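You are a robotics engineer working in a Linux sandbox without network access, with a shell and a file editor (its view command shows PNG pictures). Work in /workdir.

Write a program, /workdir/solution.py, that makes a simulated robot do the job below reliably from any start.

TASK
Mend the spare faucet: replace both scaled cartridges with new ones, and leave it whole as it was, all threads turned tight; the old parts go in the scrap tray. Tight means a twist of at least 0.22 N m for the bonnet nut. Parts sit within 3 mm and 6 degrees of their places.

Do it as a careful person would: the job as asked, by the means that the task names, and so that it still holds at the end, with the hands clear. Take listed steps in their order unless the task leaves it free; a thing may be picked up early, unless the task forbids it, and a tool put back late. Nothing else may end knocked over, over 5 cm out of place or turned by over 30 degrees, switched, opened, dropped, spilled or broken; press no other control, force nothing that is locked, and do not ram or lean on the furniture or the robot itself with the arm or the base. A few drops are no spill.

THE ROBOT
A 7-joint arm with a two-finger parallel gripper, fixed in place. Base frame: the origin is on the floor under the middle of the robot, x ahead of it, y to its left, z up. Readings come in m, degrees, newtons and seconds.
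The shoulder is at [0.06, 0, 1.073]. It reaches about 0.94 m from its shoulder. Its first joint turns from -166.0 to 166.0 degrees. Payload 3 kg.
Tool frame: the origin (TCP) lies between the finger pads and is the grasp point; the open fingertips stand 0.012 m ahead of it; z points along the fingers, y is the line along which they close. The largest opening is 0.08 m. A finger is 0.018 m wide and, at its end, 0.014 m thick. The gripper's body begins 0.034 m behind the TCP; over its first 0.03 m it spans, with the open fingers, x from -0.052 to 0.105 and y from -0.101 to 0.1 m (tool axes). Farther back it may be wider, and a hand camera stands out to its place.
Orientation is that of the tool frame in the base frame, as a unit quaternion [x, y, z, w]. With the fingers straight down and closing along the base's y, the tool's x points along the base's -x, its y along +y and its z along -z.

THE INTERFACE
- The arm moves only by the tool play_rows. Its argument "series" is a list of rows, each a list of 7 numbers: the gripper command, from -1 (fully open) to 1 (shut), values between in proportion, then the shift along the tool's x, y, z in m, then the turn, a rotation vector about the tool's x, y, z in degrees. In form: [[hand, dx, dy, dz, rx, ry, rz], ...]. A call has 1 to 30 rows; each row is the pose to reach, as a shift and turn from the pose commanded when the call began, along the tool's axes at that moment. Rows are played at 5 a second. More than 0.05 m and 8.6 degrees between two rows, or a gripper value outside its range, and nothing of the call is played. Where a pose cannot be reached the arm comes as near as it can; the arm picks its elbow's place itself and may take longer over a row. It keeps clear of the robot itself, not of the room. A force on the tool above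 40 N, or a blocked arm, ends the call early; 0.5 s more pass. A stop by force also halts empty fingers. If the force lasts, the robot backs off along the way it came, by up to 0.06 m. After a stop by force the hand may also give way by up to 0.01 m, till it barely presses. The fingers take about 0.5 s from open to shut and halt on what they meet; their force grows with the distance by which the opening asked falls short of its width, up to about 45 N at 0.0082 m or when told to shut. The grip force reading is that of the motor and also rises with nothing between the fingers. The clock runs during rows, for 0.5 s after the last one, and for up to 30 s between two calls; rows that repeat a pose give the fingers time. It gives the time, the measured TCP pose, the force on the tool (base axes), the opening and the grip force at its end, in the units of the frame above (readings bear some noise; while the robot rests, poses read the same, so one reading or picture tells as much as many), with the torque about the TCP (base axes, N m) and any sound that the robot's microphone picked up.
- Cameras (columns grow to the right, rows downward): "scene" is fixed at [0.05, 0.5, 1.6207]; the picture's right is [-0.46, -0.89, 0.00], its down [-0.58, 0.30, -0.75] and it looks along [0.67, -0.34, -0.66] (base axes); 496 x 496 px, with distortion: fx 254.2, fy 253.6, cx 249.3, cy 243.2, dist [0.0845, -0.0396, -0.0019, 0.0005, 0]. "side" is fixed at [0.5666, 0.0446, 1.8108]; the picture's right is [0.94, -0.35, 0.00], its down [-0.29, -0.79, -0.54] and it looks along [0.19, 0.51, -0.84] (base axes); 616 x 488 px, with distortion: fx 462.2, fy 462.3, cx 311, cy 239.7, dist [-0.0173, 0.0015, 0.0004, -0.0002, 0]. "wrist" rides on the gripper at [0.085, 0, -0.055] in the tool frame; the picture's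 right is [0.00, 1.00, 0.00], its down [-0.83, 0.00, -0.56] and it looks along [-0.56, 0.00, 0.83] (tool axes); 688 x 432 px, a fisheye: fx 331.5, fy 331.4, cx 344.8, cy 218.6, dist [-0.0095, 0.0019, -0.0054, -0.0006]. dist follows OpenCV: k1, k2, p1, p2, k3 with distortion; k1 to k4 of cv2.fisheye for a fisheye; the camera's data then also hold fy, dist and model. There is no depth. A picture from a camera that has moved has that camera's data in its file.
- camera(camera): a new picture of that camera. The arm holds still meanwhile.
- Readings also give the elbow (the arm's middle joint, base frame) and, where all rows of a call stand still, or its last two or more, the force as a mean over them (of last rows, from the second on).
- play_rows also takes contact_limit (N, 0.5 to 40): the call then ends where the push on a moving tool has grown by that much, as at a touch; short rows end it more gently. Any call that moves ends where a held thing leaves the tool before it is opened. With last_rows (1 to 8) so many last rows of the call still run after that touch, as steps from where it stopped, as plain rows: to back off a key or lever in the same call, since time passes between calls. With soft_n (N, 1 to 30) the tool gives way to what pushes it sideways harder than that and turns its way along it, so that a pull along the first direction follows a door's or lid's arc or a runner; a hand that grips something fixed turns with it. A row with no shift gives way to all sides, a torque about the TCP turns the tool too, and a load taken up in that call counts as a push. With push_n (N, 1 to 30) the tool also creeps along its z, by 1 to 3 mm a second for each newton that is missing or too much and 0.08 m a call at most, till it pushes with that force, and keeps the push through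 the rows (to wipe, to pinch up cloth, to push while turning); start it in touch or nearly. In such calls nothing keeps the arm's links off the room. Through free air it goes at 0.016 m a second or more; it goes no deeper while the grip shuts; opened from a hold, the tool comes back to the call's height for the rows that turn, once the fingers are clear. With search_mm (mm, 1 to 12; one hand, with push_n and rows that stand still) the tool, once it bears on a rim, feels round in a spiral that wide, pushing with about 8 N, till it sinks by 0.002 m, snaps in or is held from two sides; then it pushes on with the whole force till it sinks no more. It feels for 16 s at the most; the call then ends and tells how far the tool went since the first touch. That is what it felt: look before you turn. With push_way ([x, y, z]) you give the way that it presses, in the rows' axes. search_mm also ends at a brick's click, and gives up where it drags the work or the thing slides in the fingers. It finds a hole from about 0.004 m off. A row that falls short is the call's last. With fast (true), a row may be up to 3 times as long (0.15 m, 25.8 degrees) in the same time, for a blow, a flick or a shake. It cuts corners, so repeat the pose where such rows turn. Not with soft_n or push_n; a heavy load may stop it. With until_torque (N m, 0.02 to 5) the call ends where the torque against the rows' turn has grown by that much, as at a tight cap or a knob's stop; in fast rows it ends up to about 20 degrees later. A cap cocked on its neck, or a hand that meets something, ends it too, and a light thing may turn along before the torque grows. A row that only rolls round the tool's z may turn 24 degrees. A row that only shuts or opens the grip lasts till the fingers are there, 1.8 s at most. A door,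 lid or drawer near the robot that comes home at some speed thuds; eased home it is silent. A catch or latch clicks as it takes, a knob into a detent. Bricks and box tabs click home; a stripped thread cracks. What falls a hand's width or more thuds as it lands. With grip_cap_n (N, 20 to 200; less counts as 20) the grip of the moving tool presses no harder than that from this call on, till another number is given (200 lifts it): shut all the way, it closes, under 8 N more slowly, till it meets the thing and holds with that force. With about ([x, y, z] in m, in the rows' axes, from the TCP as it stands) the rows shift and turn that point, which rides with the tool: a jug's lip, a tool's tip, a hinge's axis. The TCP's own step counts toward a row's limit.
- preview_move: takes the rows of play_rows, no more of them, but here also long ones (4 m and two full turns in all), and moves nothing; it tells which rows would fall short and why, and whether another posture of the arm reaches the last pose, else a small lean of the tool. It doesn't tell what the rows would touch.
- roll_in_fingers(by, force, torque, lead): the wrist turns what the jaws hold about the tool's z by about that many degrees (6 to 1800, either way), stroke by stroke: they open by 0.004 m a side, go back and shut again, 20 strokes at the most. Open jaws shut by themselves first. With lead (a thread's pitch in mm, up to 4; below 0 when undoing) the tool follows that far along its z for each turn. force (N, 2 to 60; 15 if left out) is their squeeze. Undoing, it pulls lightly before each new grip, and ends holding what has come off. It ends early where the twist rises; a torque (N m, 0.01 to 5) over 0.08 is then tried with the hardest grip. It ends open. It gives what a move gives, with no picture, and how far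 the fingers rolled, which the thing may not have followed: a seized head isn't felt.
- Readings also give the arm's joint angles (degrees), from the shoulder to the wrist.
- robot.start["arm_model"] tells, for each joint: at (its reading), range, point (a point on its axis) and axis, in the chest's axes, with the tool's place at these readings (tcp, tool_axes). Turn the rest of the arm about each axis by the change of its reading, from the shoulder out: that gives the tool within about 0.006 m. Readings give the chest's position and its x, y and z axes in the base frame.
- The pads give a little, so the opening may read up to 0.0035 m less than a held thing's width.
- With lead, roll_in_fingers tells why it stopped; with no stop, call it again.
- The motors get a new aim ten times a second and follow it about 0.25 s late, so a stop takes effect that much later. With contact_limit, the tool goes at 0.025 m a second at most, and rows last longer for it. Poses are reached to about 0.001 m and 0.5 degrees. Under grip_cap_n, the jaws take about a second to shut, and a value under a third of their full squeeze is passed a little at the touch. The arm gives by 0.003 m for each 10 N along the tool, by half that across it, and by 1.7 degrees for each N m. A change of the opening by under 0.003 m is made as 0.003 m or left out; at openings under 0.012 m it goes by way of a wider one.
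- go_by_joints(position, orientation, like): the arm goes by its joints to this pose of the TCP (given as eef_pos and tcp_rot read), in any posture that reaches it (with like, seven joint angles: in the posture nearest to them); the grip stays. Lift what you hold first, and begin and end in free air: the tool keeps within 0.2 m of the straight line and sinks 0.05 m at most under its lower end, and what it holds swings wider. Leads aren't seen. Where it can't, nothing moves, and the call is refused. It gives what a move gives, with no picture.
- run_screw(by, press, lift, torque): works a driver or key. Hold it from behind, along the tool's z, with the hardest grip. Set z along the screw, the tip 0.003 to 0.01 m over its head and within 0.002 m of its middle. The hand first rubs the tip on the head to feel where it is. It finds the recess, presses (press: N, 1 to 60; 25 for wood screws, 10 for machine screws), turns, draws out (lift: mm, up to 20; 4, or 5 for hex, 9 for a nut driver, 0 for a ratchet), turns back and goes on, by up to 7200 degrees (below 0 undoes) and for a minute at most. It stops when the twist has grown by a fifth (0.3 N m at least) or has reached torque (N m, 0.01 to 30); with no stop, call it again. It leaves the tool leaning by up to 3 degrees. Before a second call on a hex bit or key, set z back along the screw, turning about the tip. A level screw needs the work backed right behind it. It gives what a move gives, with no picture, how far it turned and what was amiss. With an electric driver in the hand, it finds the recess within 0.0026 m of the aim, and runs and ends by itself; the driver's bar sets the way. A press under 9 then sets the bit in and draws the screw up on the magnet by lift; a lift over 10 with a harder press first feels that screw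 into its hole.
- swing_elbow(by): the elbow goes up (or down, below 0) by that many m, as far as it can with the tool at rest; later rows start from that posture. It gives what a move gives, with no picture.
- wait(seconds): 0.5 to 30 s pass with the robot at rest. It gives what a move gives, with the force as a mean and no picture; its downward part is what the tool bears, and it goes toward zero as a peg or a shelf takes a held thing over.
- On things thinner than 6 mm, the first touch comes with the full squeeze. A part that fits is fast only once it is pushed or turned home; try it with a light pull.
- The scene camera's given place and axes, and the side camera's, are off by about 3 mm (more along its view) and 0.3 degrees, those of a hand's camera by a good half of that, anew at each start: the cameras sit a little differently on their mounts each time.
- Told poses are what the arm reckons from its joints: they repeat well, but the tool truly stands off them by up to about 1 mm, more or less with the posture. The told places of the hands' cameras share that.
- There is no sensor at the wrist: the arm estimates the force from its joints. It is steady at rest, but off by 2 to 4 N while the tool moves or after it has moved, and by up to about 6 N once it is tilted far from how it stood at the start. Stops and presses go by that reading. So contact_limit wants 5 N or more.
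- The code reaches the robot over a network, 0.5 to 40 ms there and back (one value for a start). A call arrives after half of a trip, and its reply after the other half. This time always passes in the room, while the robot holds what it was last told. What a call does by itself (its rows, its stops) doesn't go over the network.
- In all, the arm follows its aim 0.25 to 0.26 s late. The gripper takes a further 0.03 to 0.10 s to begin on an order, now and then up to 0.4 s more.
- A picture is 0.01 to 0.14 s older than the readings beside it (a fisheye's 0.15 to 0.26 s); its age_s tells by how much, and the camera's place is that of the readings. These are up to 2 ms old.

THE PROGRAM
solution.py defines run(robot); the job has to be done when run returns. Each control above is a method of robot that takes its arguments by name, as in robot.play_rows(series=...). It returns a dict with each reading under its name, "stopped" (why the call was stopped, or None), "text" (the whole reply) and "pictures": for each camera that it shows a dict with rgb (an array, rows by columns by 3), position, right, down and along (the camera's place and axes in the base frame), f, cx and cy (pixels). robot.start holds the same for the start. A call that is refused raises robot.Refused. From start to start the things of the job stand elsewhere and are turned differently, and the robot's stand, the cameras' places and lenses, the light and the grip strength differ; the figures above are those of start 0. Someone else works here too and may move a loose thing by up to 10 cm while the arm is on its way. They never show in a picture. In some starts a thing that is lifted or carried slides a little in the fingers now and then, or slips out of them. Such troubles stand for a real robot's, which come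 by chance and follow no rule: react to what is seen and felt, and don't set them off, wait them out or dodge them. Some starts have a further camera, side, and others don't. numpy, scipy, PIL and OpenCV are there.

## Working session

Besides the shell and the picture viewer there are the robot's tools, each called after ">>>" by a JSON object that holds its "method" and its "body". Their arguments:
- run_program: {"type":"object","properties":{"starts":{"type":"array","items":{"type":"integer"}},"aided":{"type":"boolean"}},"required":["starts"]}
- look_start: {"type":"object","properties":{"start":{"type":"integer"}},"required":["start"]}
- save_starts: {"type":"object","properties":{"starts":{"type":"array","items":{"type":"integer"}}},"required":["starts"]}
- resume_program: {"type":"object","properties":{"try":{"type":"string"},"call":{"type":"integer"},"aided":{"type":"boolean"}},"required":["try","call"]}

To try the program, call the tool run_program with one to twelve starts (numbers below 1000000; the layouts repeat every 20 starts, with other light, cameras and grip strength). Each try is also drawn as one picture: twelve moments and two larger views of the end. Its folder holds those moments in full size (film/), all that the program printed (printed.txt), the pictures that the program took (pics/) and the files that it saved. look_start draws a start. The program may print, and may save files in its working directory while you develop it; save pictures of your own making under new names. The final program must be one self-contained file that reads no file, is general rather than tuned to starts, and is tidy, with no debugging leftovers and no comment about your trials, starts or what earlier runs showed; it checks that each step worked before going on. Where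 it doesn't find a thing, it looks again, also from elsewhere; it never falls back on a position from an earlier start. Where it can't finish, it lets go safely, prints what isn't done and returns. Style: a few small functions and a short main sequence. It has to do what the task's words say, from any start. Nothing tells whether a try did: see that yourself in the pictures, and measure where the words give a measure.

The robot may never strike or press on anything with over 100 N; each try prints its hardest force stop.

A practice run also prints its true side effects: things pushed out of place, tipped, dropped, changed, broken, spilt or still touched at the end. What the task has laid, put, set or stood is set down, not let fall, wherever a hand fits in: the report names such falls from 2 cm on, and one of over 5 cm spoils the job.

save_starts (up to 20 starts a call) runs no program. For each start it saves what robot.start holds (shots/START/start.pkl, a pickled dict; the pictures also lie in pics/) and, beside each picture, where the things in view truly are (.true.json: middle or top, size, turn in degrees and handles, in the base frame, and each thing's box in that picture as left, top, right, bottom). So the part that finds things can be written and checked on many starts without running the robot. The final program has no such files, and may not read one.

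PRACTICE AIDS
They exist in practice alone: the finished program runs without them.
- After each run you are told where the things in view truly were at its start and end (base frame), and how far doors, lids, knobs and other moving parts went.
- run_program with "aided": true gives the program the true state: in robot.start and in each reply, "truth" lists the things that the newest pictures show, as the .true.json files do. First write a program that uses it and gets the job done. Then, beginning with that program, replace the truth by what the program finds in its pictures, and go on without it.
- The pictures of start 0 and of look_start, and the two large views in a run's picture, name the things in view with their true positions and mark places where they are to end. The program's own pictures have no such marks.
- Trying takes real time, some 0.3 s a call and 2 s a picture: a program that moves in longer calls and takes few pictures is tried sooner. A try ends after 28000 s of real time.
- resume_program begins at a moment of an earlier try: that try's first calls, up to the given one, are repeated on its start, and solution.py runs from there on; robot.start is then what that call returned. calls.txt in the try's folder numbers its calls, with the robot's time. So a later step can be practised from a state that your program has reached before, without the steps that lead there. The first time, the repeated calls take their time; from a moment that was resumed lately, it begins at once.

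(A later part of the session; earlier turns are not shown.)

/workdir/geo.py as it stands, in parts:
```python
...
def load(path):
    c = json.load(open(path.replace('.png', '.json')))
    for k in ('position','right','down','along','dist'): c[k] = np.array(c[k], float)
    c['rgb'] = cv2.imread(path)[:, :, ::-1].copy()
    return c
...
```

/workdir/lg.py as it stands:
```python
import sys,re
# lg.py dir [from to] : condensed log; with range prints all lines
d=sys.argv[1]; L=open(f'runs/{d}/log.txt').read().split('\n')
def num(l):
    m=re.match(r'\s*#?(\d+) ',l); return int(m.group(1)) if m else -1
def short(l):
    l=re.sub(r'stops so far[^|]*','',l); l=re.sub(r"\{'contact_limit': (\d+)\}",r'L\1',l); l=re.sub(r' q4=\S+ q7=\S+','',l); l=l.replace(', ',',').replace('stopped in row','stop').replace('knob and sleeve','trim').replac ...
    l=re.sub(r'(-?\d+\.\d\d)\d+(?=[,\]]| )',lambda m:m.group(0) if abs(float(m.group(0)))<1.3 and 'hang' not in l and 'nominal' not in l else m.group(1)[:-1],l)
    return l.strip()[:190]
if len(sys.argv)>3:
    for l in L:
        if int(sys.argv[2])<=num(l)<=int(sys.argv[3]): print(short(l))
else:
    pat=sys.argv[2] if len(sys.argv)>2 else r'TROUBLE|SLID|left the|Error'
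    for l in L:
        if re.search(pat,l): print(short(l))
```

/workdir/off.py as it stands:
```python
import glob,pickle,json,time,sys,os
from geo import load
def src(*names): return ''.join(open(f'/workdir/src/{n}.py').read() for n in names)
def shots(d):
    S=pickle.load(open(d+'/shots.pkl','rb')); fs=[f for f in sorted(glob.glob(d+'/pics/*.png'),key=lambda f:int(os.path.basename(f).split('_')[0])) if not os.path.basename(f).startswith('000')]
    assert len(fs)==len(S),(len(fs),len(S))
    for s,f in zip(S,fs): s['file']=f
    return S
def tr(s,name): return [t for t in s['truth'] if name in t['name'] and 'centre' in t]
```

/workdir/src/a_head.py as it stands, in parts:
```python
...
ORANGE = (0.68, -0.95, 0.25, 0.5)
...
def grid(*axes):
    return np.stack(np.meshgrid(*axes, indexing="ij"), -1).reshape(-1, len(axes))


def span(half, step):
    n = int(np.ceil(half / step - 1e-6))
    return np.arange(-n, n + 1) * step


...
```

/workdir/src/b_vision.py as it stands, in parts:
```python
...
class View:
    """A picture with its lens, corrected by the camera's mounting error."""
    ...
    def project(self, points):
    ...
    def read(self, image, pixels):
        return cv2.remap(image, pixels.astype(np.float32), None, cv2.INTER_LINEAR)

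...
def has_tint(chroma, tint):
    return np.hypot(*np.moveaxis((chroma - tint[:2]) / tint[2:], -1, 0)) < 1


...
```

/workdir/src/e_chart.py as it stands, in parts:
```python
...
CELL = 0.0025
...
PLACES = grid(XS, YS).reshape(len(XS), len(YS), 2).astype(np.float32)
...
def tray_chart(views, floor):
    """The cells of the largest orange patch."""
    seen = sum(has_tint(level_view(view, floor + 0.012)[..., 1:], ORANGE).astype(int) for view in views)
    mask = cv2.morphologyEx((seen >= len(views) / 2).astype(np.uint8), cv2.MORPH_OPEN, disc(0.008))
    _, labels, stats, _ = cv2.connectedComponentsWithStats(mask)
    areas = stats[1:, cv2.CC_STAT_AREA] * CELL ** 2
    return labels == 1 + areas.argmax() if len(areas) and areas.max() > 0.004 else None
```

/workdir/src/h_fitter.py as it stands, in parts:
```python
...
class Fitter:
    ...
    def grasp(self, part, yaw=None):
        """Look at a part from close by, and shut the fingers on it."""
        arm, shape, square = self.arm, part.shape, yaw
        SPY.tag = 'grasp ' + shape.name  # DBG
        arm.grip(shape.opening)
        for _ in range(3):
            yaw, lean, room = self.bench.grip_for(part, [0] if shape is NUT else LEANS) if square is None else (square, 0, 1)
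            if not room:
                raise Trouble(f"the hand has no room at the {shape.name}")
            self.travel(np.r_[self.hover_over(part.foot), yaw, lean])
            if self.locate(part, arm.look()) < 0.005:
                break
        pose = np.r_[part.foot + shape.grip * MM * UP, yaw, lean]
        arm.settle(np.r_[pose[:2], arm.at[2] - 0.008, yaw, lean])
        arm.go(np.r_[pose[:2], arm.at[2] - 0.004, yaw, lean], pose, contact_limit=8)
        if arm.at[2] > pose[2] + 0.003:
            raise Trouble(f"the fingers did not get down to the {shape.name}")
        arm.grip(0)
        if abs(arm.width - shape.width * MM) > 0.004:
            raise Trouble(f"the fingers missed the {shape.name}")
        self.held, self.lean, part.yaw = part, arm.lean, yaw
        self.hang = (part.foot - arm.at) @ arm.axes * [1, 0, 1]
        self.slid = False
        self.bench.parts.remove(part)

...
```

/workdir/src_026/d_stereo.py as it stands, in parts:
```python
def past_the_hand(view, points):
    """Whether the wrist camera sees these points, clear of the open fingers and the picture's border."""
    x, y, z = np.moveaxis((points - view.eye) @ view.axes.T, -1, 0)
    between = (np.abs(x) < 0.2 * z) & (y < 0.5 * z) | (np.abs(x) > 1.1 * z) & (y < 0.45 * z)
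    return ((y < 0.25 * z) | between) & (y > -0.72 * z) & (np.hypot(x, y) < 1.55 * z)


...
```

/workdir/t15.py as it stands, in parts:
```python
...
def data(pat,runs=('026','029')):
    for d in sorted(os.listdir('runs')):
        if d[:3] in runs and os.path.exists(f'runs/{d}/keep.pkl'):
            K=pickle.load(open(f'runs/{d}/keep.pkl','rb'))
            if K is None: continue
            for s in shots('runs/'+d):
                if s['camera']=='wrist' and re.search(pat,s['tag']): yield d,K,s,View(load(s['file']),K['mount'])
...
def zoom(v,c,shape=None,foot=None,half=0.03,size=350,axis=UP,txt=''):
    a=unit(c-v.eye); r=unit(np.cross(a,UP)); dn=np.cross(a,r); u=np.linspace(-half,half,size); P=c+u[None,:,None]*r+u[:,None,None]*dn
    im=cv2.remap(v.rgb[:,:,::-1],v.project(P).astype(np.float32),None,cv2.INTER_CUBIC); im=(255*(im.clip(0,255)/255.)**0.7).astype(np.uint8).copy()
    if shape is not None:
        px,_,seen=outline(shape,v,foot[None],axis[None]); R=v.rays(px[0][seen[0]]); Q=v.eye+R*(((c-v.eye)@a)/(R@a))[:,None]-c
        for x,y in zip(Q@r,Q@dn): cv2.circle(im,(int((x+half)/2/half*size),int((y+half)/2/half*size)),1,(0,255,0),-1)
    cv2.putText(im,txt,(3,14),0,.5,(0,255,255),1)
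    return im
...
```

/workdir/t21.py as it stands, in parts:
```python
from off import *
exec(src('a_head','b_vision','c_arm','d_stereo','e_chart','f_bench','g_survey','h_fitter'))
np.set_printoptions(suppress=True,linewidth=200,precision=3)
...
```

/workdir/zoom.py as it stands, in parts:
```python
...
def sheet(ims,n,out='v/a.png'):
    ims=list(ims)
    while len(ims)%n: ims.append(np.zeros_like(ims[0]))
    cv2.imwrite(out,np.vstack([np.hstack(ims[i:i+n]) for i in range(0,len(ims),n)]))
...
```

```bash
cd /workdir; python3 lg.py 034_start207 340 368 | cut -c1-175 | grep -v -E 'nominal|hang'; echo; n=$(python3 lg.py 034_start204 'gap.*,1[0-9]\.[0-9]\]' | head -1 | cut -d' ' -f1 | tr -d '#'); python3 lg.py 034_start204 $((n-3)) $((n+10)) | cut -c1-175
```

```text
#340 [647] see valve body [0.5797,0.228,0.9067] moved [0.5625,0.3125,0.0] match 0.5556
341 [648.9] offer new n=2 L12 p=[0.5795,0.2277,1.0048] yaw=15.6 lean=-0.1 F=[0.7,1.1,0.7] Mz=-0.18 w=0.0081 gf=28.4
342 [651.2] offer new n=6 L8 p=[0.5801,0.2283,0.9822] yaw=15.6 lean=-0.2 F=[0.1,1.2,1.3] Mz=-0.06 w=0.0081 gf=27.7 stop 5: TOUCH
343 [652.4] offer new n=5 L8 p=[0.5799,0.2285,0.9821] yaw=15.6 lean=-0.2 F=[0.0,1.0,0.8] Mz=-0.11 w=0.0081 gf=28.0 stop 3: TOUCH
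#343 [652] gap [0.4802,0.6048,18.0]
344 [657.4] push n=22 L22 p=[0.5817,0.2288,0.9686] yaw=15.5 lean=-0.3 F=[-1.1,0.1,2.5] Mz=-0.12 w=0.0081 gf=28.1 stop 22: TOUCH
345 [658.3] push n=1  p=[0.5804,0.2284,0.9686] yaw=15.5 lean=-0.3 F=[-0.2,0.3,1.4] Mz=0.03 w=0.0211 gf=0.0
346 [659.7] push n=4  p=[0.5802,0.2282,1.0037] yaw=15.5 lean=-0.3 F=[-0.2,0.5,-0.8] Mz=-0.11 w=0.0211 gf=0.1
347 [660.6] push n=1  p=[0.5801,0.2281,1.0037] yaw=15.5 lean=-0.3 F=[-0.2,0.7,-0.9] Mz=-0.12 w=0.0 gf=22.1
348 [661.5] push n=2 L12 p=[0.5795,0.2287,0.9984] yaw=15.5 lean=0.1 F=[0.2,0.2,1.6] Mz=-0.06 w=0.0 gf=21.8
349 [662.5] push n=2 L12 p=[0.5797,0.2274,0.9984] yaw=15.5 lean=0.1 F=[-0.2,0.5,1.0] Mz=-0.04 w=0.0 gf=22.3
350 [663.6] push n=3 L6 p=[0.5801,0.2275,0.9923] yaw=15.5 lean=0.1 F=[-0.7,0.0,3.0] Mz=-0.13 w=0.0 gf=21.8 stop 1: TOUCH
351 [667.5] push n=22 L30 p=[0.5817,0.2288,0.9912] yaw=15.6 lean=-0.6 F=[-0.2,-0.3,5.4] Mz=-0.13 w=0.0 gf=22.3 stop 17: TOUCH
352 [668.5] push n=2  p=[0.5778,0.2273,1.0034] yaw=15.5 lean=0.2 F=[2.0,-0.2,0.4] Mz=-0.24 w=0.0 gf=21.5
#352 [668] top new 0.0045
353 [669.2] push n=1  p=[0.5779,0.2272,1.0034] yaw=15.5 lean=0.2 F=[1.9,-0.1,0.3] Mz=-0.24 w=0.0 gf=21.2
354 [670.1] push n=2 L12 p=[0.5797,0.2278,0.9988] yaw=15.5 lean=0.2 F=[1.8,0.7,1.6] Mz=0.07 w=0.0 gf=22.1
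355 [671.4] push n=3 L6 p=[0.5799,0.2279,0.9912] yaw=15.6 lean=0.2 F=[0.4,0.8,3.3] Mz=-0.08 w=0.0 gf=22.0 stop 1: TOUCH
356 [675.3] push n=22 L33 p=[0.5801,0.2277,0.991] yaw=15.6 lean=-0.1 F=[-0.8,0.4,4.7] Mz=-0.01 w=0.0 gf=21.5 stop 17: TOUCH
357 [676.2] push n=2  p=[0.5795,0.2281,1.0027] yaw=15.5 lean=0.2 F=[1.2,0.4,-1.0] Mz=-0.08 w=0.0 gf=21.6
#357 [676] top new 0.0043
#357 [676] TROUBLE the new does not go home
359 [677.4] after n=1  p=[0.5795,0.228,1.0027] yaw=15.3 lean=0.2 F=[1.0,0.5,-1.1] Mz=-0.17 w=0.0801 gf=0.2
360 [678.9] after n=5  p=[0.5803,0.228,1.1005] yaw=40.2 lean=0.0 F=[-0.2,0.7,-0.2] Mz=-0.11 w=0.0801 gf=0.0
361 [681.5] after n=10  p=[0.5326,0.4413,1.2242] yaw=-6.7 lean=-0.3 F=[-0.5,-0.2,0.5] Mz=0.0 w=0.0801 gf=0.0
363 [682.9] after n=4  p=[0.4679,0.3962,1.2261] yaw=-6.5 lean=-0.2 F=[0.5,1.9,1.1] Mz=0.03 w=0.0801 gf=0.0
365 [684.2] after n=4  p=[0.5222,0.3401,1.2248] yaw=-6.0 lean=0.0 F=[-0.6,1.0,1.2] Mz=0.05 w=0.0801 gf=0.1
367 [685.6] after n=4  p=[0.4563,0.2988,1.2261] yaw=-6.5 lean=0.2 F=[0.6,0.6,0.5] Mz=-0.11 w=0.0801 gf=0.1

1 [3.8]  n=5  p=[0.3662,0.2271,1.223] yaw=4.0 lean=-0.1 F=[-0.4,0.9,1.1] Mz=-0.16 w=0.0799 gf=0.1
3 [5.1]  n=4  p=[0.4233,0.2818,1.2237] yaw=4.0 lean=-0.1 F=[0.0,0.3,0.9] Mz=-0.07 w=0.0799 gf=0.0
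5 [6.5]  n=4  p=[0.3599,0.3272,1.2231] yaw=3.6 lean=0.3 F=[0.6,0.0,1.8] Mz=-0.12 w=0.0799 gf=0.0
7 [7.9]  n=4  p=[0.416,0.3803,1.224] yaw=4.0 lean=-0.1 F=[-1.0,0.2,0.9] Mz=-0.03 w=0.0799 gf=0.2
9 [9.2]  n=4  p=[0.3528,0.427,1.223] yaw=4.0 lean=-0.1 F=[-0.1,0.0,1.2] Mz=-0.09 w=0.0799 gf=0.0
```

```bash
cd /workdir; for r in 200 201 203 204 206 208 210 211; do echo == $r; grep -E 'push|gap|top new' runs/034_start$r/log.txt | grep -B1 -A9 -E "push n=.*'contact_limit': 22" | grep -E "gap|: 22|: 30|top new" | sed -E "s/q4=.*q7=[-0-9.]+//; s/; the commanded.*//; s/stops so far.*//; s/yaw=[-0-9.]+ //; s/Mz.*gf=/gf=/; s/contact_limit/L/; s/stopped in row/st/" | cut -c1-170 | head -10; done
```

```text
== 200
   #148 [290] gap [0.4574, -0.0977, 14.1994]
149 [295.2] push n=21 {'L': 22} p=[0.6283, 0.5338, 0.9666] lean=-20.4 F=[-0.5, 0.2, 14.1] gf=32.5  
158 [310.6] push n=22 {'L': 30} p=[0.629, 0.5348, 0.9856] lean=-0.9 F=[-3.5, -2.6, 28.6] gf=25.6  
== 201
   #144 [292] gap [0.1245, 0.1493, 13.1]
145 [296.9] push n=20 {'L': 22} p=[0.5808, 0.433, 0.9668] lean=-0.3 F=[-2.9, -2.2, 17.2] gf=31.5  
152 [308.4] push n=22 {'L': 30} p=[0.5816, 0.4329, 0.9869] lean=-0.4 F=[0.9, -1.9, 4.8] gf=24.9  st 21: TOUCH
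   #153 [309] top new cartridge 0.0006
   #361 [703] gap [0.7741, -0.0164, 13.4002]
362 [707.6] push n=20 {'L': 22} p=[0.5589, 0.2833, 0.9638] lean=-25.0 F=[-3.6, 2.9, 21.9] gf=32.4  
370 [721.4] push n=22 {'L': 30} p=[0.5585, 0.2842, 0.9868] lean=-0.1 F=[-2.0, 0.6, 4.7] gf=24.8  st 14: TOUCH
== 203
   #141 [283] gap [-0.0781, 0.0033, 15.4014]
142 [288.1] push n=22 {'L': 22} p=[0.5111, 0.5691, 0.9644] lean=-10.8 F=[-3.5, -4.6, 11.6] gf=37.1  
150 [301.1] push n=22 {'L': 30} p=[0.5116, 0.5695, 0.9867] lean=-0.3 F=[-1.9, -0.4, 5.0] gf=28.5  st 19: TOUCH
   #350 [665] gap [0.1794, -0.6991, 17.4985]
351 [668.0] push n=22 {'L': 22} p=[0.5042, 0.4192, 0.9771] lean=-0.5 F=[-0.6, -1.0, 2.6] gf=37.6  st 14: TOUCH
357 [677.9] push n=22 {'L': 30} p=[0.5045, 0.4196, 0.9868] lean=-0.3 F=[0.5, 0.1, 21.2] gf=28.9  
   #359 [680] top new cartridge 0.0007
== 204
   #143 [290] gap [0.3912, 0.3169, 16.8041]
144 [294.5] push n=22 {'L': 22} p=[0.4727, 0.5308, 0.9637] lean=-0.7 F=[-0.7, -2.1, 16.2] gf=29.9  
145 [295.4] push n=1 {'L': 22} p=[0.4726, 0.5307, 0.962] lean=-0.8 F=[-1.4, -4.0, 30.2] gf=29.5  
153 [307.9] push n=22 {'L': 30} p=[0.4723, 0.5311, 0.9865] lean=-0.4 F=[0.5, -0.8, 4.6] gf=23.0  st 18: TOUCH
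   #439 [791] gap [0.1919, 0.2085, 10.8998]
440 [795.5] push n=18 {'L': 22} p=[0.4838, 0.3816, 0.9628] lean=-0.2 F=[-1.7, -0.4, 16.4] gf=30.0  
447 [805.7] push n=22 {'L': 30} p=[0.4834, 0.3821, 0.9862] lean=0.1 F=[-0.7, -0.7, 4.9] gf=23.3  st 14: TOUCH
   #448 [807] top new cartridge 0.0001
== 206
   #143 [281] gap [-0.6248, 0.8923, 16.1996]
144 [286.1] push n=22 {'L': 22} p=[0.5511, 0.5504, 0.9663] lean=-25.2 F=[-0.5, -2.5, 18.2] gf=36.9  
153 [302.9] push n=22 {'L': 30} p=[0.5519, 0.5492, 0.9867] lean=-0.5 F=[1.3, -1.2, 6.5] gf=28.9  st 21: TOUCH
   #347 [650] gap [0.3091, 0.2515, 16.5992]
348 [654.8] push n=22 {'L': 22} p=[0.5762, 0.4037, 0.9627] lean=0.3 F=[-1.7, -3.3, 19.2] gf=36.8  
349 [655.8] push n=1 {'L': 22} p=[0.5761, 0.4038, 0.9621] lean=-0.1 F=[-5.1, -5.5, 33.2] gf=37.0  
357 [668.1] push n=22 {'L': 30} p=[0.5758, 0.403, 0.9866] lean=-0.4 F=[0.0, -1.6, 5.6] gf=29.2  st 17: TOUCH
== 208
   #142 [286] gap [-0.1278, 0.1722, 8.8999]
143 [289.8] push n=16 {'L': 22} p=[0.5489, 0.5673, 0.9624] lean=-5.2 F=[-0.5, 0.8, 12.3] gf=30.8  
152 [303.9] push n=22 {'L': 30} p=[0.5499, 0.5689, 0.9857] lean=-0.2 F=[-1.0, 0.4, 5.9] gf=24.2  st 20: TOUCH
   #414 [745] gap [-0.3387, -0.3955, 9.3004]
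415 [748.6] push n=17 {'L': 22} p=[0.5043, 0.4246, 0.9625] lean=-9.8 F=[0.3, -0.8, 15.8] gf=30.6  
423 [761.9] push n=22 {'L': 30} p=[0.5057, 0.4258, 0.9861] lean=-0.3 F=[1.0, 0.4, 2.4] gf=24.4  st 16: TOUCH
== 210
   #140 [282] gap [0.1956, -0.0314, 16.6998]
141 [287.4] push n=22 {'L': 22} p=[0.5974, 0.5396, 0.964] lean=-10.9 F=[-0.7, -0.5, 15.3] gf=28.1  
142 [288.3] push n=1 {'L': 22} p=[0.5974, 0.5396, 0.9631] lean=-11.0 F=[-4.1, -4.3, 28.2] gf=27.8  
150 [302.5] push n=22 {'L': 30} p=[0.5967, 0.539, 0.9862] lean=-0.6 F=[0.5, -1.2, 5.9] gf=22.2  st 18: TOUCH
   #349 [667] gap [0.115, 0.3289, 13.3001]
350 [671.6] push n=20 {'L': 22} p=[0.5885, 0.3898, 0.9638] lean=-0.1 F=[1.2, -0.1, 15.2] gf=28.0  
358 [683.1] push n=22 {'L': 30} p=[0.5886, 0.3905, 0.9864] lean=-0.1 F=[0.0, 0.2, 6.6] gf=22.3  st 17: TOUCH
== 211
```

```bash
cd /workdir; cat > t25.py <<'EOF'
from t15 import *
exec(src('d_stereo','e_chart'))
for d in sorted(os.listdir('runs')):
    if d[:3] in ('026','027','028','031','034') and os.path.exists(f'runs/{d}/keep.pkl'):
        K=pickle.load(open(f'runs/{d}/keep.pkl','rb'))
        if K is None: continue
        S=shots('runs/'+d); out=[]
        V=[View(load(s['file']),K['mount']) for s in S[:8]]
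        t=[t for s in S[:8] for t in tr(s,'scrap')][0]; c=np.array(t['centre']); c[2]=0.864
        P=c+grid(span(.025,.005),span(.025,.005),[0.])
        ch=np.array([np.median(v.read(v.chroma,v.project(P)[None])[0],0) for v in V if past_the_hand(v,P).all()])
        B=np.c_[PLACES[K['bare']][::50],np.full(len(PLACES[K['bare']][::50]),.86)]
        cc=np.median(V[3].read(V[3].chroma,V[3].project(B)[None])[0],0)
        near=[s for s in S if s['tag']=='tray']
        nn=''
        if near:
            v=View(load(near[0]['file']),K['mount']); nn=np.median(v.read(v.chroma,v.project(P)[None])[0],0).round(2)
        print(d,len(ch),ch.min(0).round(2),ch.max(0).round(2),'near',nn,'counter',cc.round(2),t['size'])
EOF
python3 t25.py
```

```text
026_start1 8 [ 0.68 -1.08] [ 0.76 -0.85] near [ 0.66 -0.74] counter [ 0.12 -0.18] [0.1, 0.15, 0.024]
026_start11 8 [ 0.74 -1.03] [ 0.78 -0.9 ] near [ 0.7  -0.79] counter [ 0.15 -0.18] [0.1, 0.15, 0.024]
026_start18 8 [ 0.69 -1.24] [ 0.8  -0.89] near [ 0.66 -0.76] counter [ 0.13 -0.19] [0.1, 0.15, 0.024]
027_start0 8 [ 0.7  -1.17] [ 0.8  -0.91] near  counter [ 0.14 -0.2 ] [0.1, 0.15, 0.024]
027_start2 8 [ 0.7  -1.08] [ 0.76 -0.89] near  counter [ 0.11 -0.18] [0.1, 0.15, 0.024]
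027_start3 8 [ 0.72 -1.06] [ 0.76 -0.91] near  counter [ 0.13 -0.19] [0.1, 0.15, 0.024]
027_start4 8 [ 0.73 -1.23] [ 0.85 -0.93] near  counter [ 0.17 -0.19] [0.1, 0.15, 0.024]
027_start5 8 [ 0.72 -1.02] [ 0.77 -0.84] near  counter [ 0.14 -0.17] [0.1, 0.15, 0.024]
027_start6 8 [ 0.68 -1.12] [ 0.78 -0.85] near  counter [ 0.13 -0.19] [0.1, 0.15, 0.024]
027_start7 8 [ 0.7  -1.14] [ 0.79 -0.93] near  counter [ 0.13 -0.16] [0.1, 0.15, 0.024]
027_start8 8 [ 0.7  -1.11] [ 0.77 -0.99] near  counter [ 0.12 -0.18] [0.1, 0.15, 0.024]
027_start9 8 [ 0.66 -1.05] [ 0.78 -0.76] near  counter [ 0.12 -0.12] [0.1, 0.15, 0.024]
028_start10 8 [ 0.75 -1.29] [ 0.83 -1.06] near  counter [ 0.14 -0.22] [0.1, 0.15, 0.024]
028_start12 8 [ 0.68 -1.06] [ 0.76 -0.83] near  counter [ 0.13 -0.17] [0.1, 0.15, 0.024]
028_start13 8 [ 0.68 -1.09] [ 0.77 -0.8 ] near  counter [ 0.12 -0.17] [0.1, 0.15, 0.024]
028_start14 8 [ 0.6  -1.01] [ 0.72 -0.68] near  counter [ 0.08 -0.12] [0.1, 0.15, 0.024]
028_start15 8 [ 0.75 -1.12] [ 0.81 -0.89] near  counter [ 0.17 -0.2 ] [0.1, 0.15, 0.024]
028_start16 8 [ 0.71 -1.17] [ 0.78 -0.96] near  counter [ 0.14 -0.22] [0.1, 0.15, 0.024]
028_start17 8 [ 0.62 -1.09] [ 0.7  -0.94] near  counter [ 0.05 -0.16] [0.1, 0.15, 0.024]
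028_start19 8 [ 0.72 -1.19] [ 0.81 -0.95] near  counter [ 0.16 -0.22] [0.1, 0.15, 0.024]
031_start100 8 [ 0.64 -1.02] [ 0.74 -0.82] near [ 0.62 -0.74] counter [ 0.09 -0.15] [0.1, 0.15, 0.024]
031_start101 8 [ 0.71 -1.16] [ 0.79 -0.93] near  counter [ 0.15 -0.23] [0.1, 0.15, 0.024]
031_start102 8 [ 0.72 -1.12] [ 0.79 -0.95] near [ 0.67 -0.75] counter [ 0.15 -0.21] [0.1, 0.15, 0.024]
031_start112 8 [ 0.62 -1.02] [ 0.71 -0.77] near [ 0.59 -0.66] counter [ 0.08 -0.16] [0.1, 0.15, 0.024]
034_start200 8 [ 0.72 -1.09] [ 0.81 -0.89] near [ 0.7  -0.81] counter [ 0.15 -0.16] [0.1, 0.15, 0.024]
034_start201 8 [ 0.66 -1.11] [ 0.74 -0.88] near [ 0.63 -0.77] counter [ 0.11 -0.19] [0.1, 0.15, 0.024]
034_start203 8 [ 0.68 -1.1 ] [ 0.79 -0.82] near [ 0.67 -0.76] counter [ 0.13 -0.15] [0.1, 0.15, 0.024]
034_start204 8 [ 0.73 -1.11] [ 0.81 -0.91] near [ 0.71 -0.79] counter [ 0.15 -0.17] [0.1, 0.15, 0.024]
034_start205 8 [ 0.73 -1.13] [ 0.81 -0.92] near [ 0.7  -0.84] counter [ 0.15 -0.22] [0.1, 0.15, 0.024]
034_start206 8 [ 0.74 -1.1 ] [ 0.8  -0.87] near [ 0.74 -0.82] counter [ 0.16 -0.18] [0.1, 0.15, 0.024]
034_start207 8 [ 0.78 -1.03] [ 0.83 -0.97] near [ 0.74 -0.83] counter [ 0.18 -0.18] [0.1, 0.15, 0.024]
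034_start208 8 [ 0.71 -1.16] [ 0.78 -0.99] near [ 0.69 -0.87] counter [ 0.13 -0.19] [0.1, 0.15, 0.024]
034_start209 8 [ 0.68 -1.1 ] [ 0.76 -0.82] near [ 0.66 -0.74] counter [ 0.11 -0.17] [0.1, 0.15, 0.024]
034_start210 8 [ 0.75 -1.24] [ 0.86 -1.  ] near [ 0.71 -0.84] counter [ 0.17 -0.2 ] [0.1, 0.15, 0.024]
034_start211 8 [ 0.77 -1.22] [ 0.86 -0.94] near [ 0.76 -0.87] counter [ 0.21 -0.24] [0.1, 0.15, 0.024]
034_start212 8 [ 0.64 -0.97] [ 0.73 -0.75] near [ 0.62 -0.69] counter [ 0.1  -0.13] [0.1, 0.15, 0.024]
```

```bash
cd /workdir; tail -12 runs/034_start212/log.txt | cut -c1-200; cat > t26.py <<'EOF'
from t15 import *
exec(src('d_stereo','e_chart'))
d='runs/034_start212'; K=pickle.load(open(d+'/keep.pkl','rb')); S=shots(d)
ims=[]
for s in S:
    if s['tag']=='tray':
        v=View(load(s['file']),K['mount']); m=tray_chart([v],0.86); print(s['call'],s['at'],None if m is None else m.sum()*CELL**2,[t['centre'] for t in tr(s,'scrap')])
        im=v.rgb[:,:,::-1].astype(np.uint8).copy(); ims.append(im); im=im.copy(); im[has_tint(v.chroma,ORANGE)]=(0,255,0); ims.append(im)
sheet(ims,2)
EOF
python3 t26.py
```

```text
  File "solution.py", line 1157, in mend
    shift(old, fitter.scrap)
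    ~~~~~^^^^^^^^^^^^^^^^^^^
  File "solution.py", line 1154, in shift
    fitter.take(part); put(valve)
                       ~~~^^^^^^^
  File "solution.py", line 1074, in scrap
    middle = np.r_[PLACES[bench.tray].mean(0), bench.floor]
             ~~~~~^^^^^^^^^^^^^^^^^^^^^^^^^^^^^^^^^^^^^^^^^
    res = self.concatenate(tuple(objs), axis=axis)
ValueError: all the input arrays must have same number of dimensions, but the array at index 0 has 3 dimension(s) and the array at index 1 has 1 dimension(s)
120 [0.4377, 0.2852, 1.0071] 0.01098125 [[0.436, 0.29, 0.872]]
332 [0.4343, 0.2856, 1.0058] None [[0.436, 0.29, 0.872]]
```

View /workdir/v/a.png

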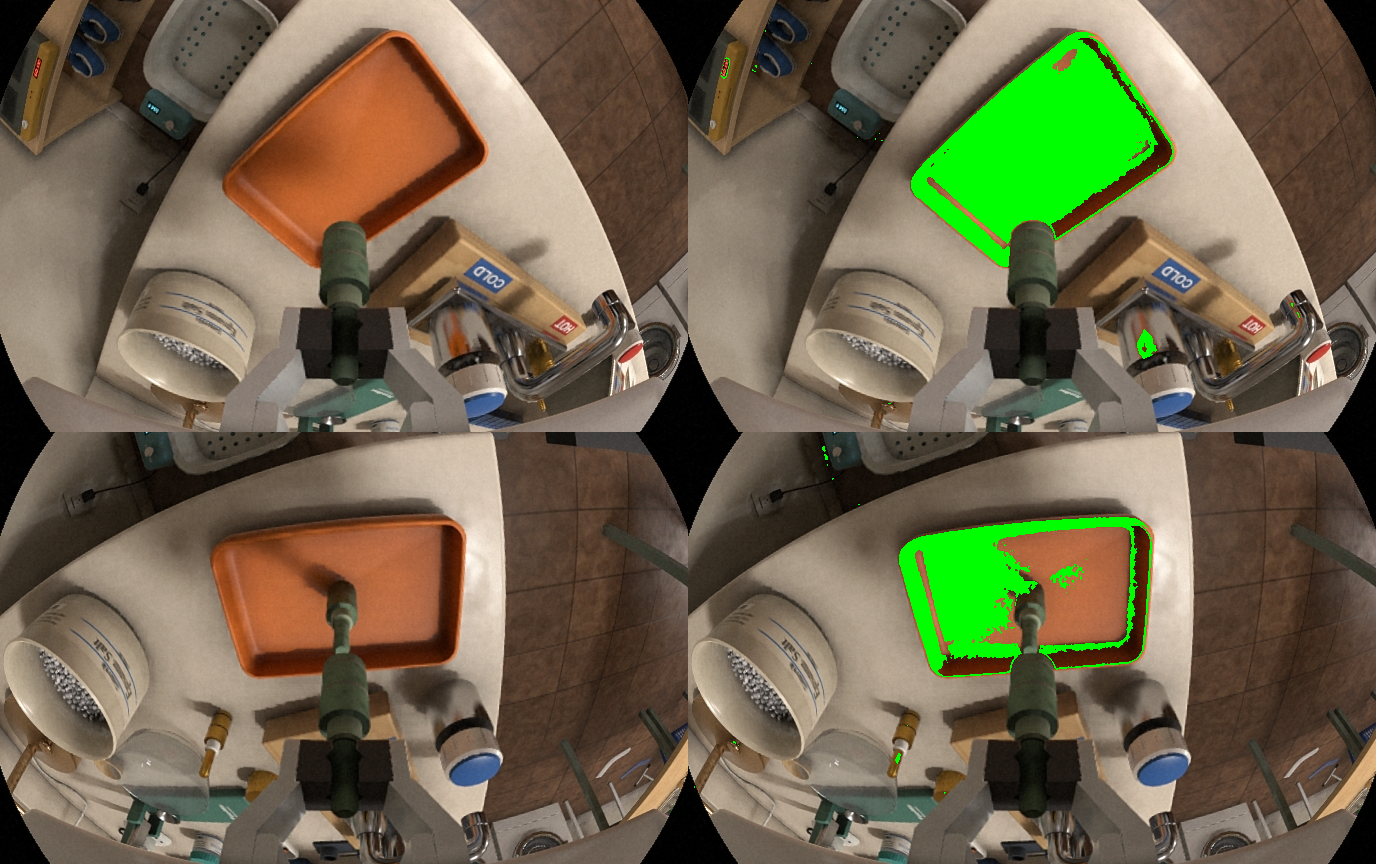

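```bash
cd /workdir; grep -h turned runs/03[14]*/log.txt | cut -c1-70; cat > t27.py <<'EOF'
from t15 import *
ims=[]
for d,nm,k in (('031_start101','hot knob',0),('031_start101','sleeve',0),('034_start205','nut',0),('034_start209','brass',0)):
    S=shots('runs/'+d); K=pickle.load(open(f'runs/{d}/keep.pkl','rb')); c=np.array(tr(S[-2],nm)[k]['centre'])
    for s in S[-8::2]:
        ims.append(zoom(View(load(s['file']),K['mount']),c,half=0.05,size=330,txt=d))
sheet(ims,4)
EOF
python3 t27.py; ls runs | grep -E '^0(0|1)' | tr '\n' ' '
```

```text
   #197 [382] turned 1095.5493 [0.02, 0.07, 0.65]
   #404 [762] turned 1176.3715 [-0.04, -0.06, 0.51]
   #201 [396] turned 1085.8121 [-0.08, 0.09, 0.54]
   #228 [452] turned 1091.1588 [0.12, -0.33, 0.45]
   #213 [431] turned 1092.8753 [0.2, -0.38, 0.64]
   #441 [865] turned 1103.9961 [-0.04, -0.18, 0.55]
   #210 [418] turned 1092.4266 [-0.03, 0.08, 0.49]
   #307 [543] turned 1084.6203 [-0.06, 0.13, 0.48]
   #506 [925] turned 1091.5129 [-0.04, 0.39, 0.45]
   #211 [419] turned 1114.9527 [-0.14, 0.14, 0.58]
   #427 [793] turned 1103.1395 [0.23, -0.04, 0.56]
   #212 [422] turned 1122.3521 [-0.12, 0.01, 0.56]
   #277 [492] turned 1095.0372 [-0.26, -0.03, 0.45]
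   #217 [431] turned 1106.1799 [0.18, -0.07, 0.49]
   #565 [962] turned 1089.6215 [-0.02, 0.27, 0.47]
   #221 [439] turned 1120.323 [-0.09, -0.17, 0.63]
002_start0 003_start18 004_start18 005_start18 006_start18 007_start18 008_start18 009_start18 010_start18 011_start18 012_start18 013_start18 014_start18 015_start18 016_start18 017_start18 018_start18 
```

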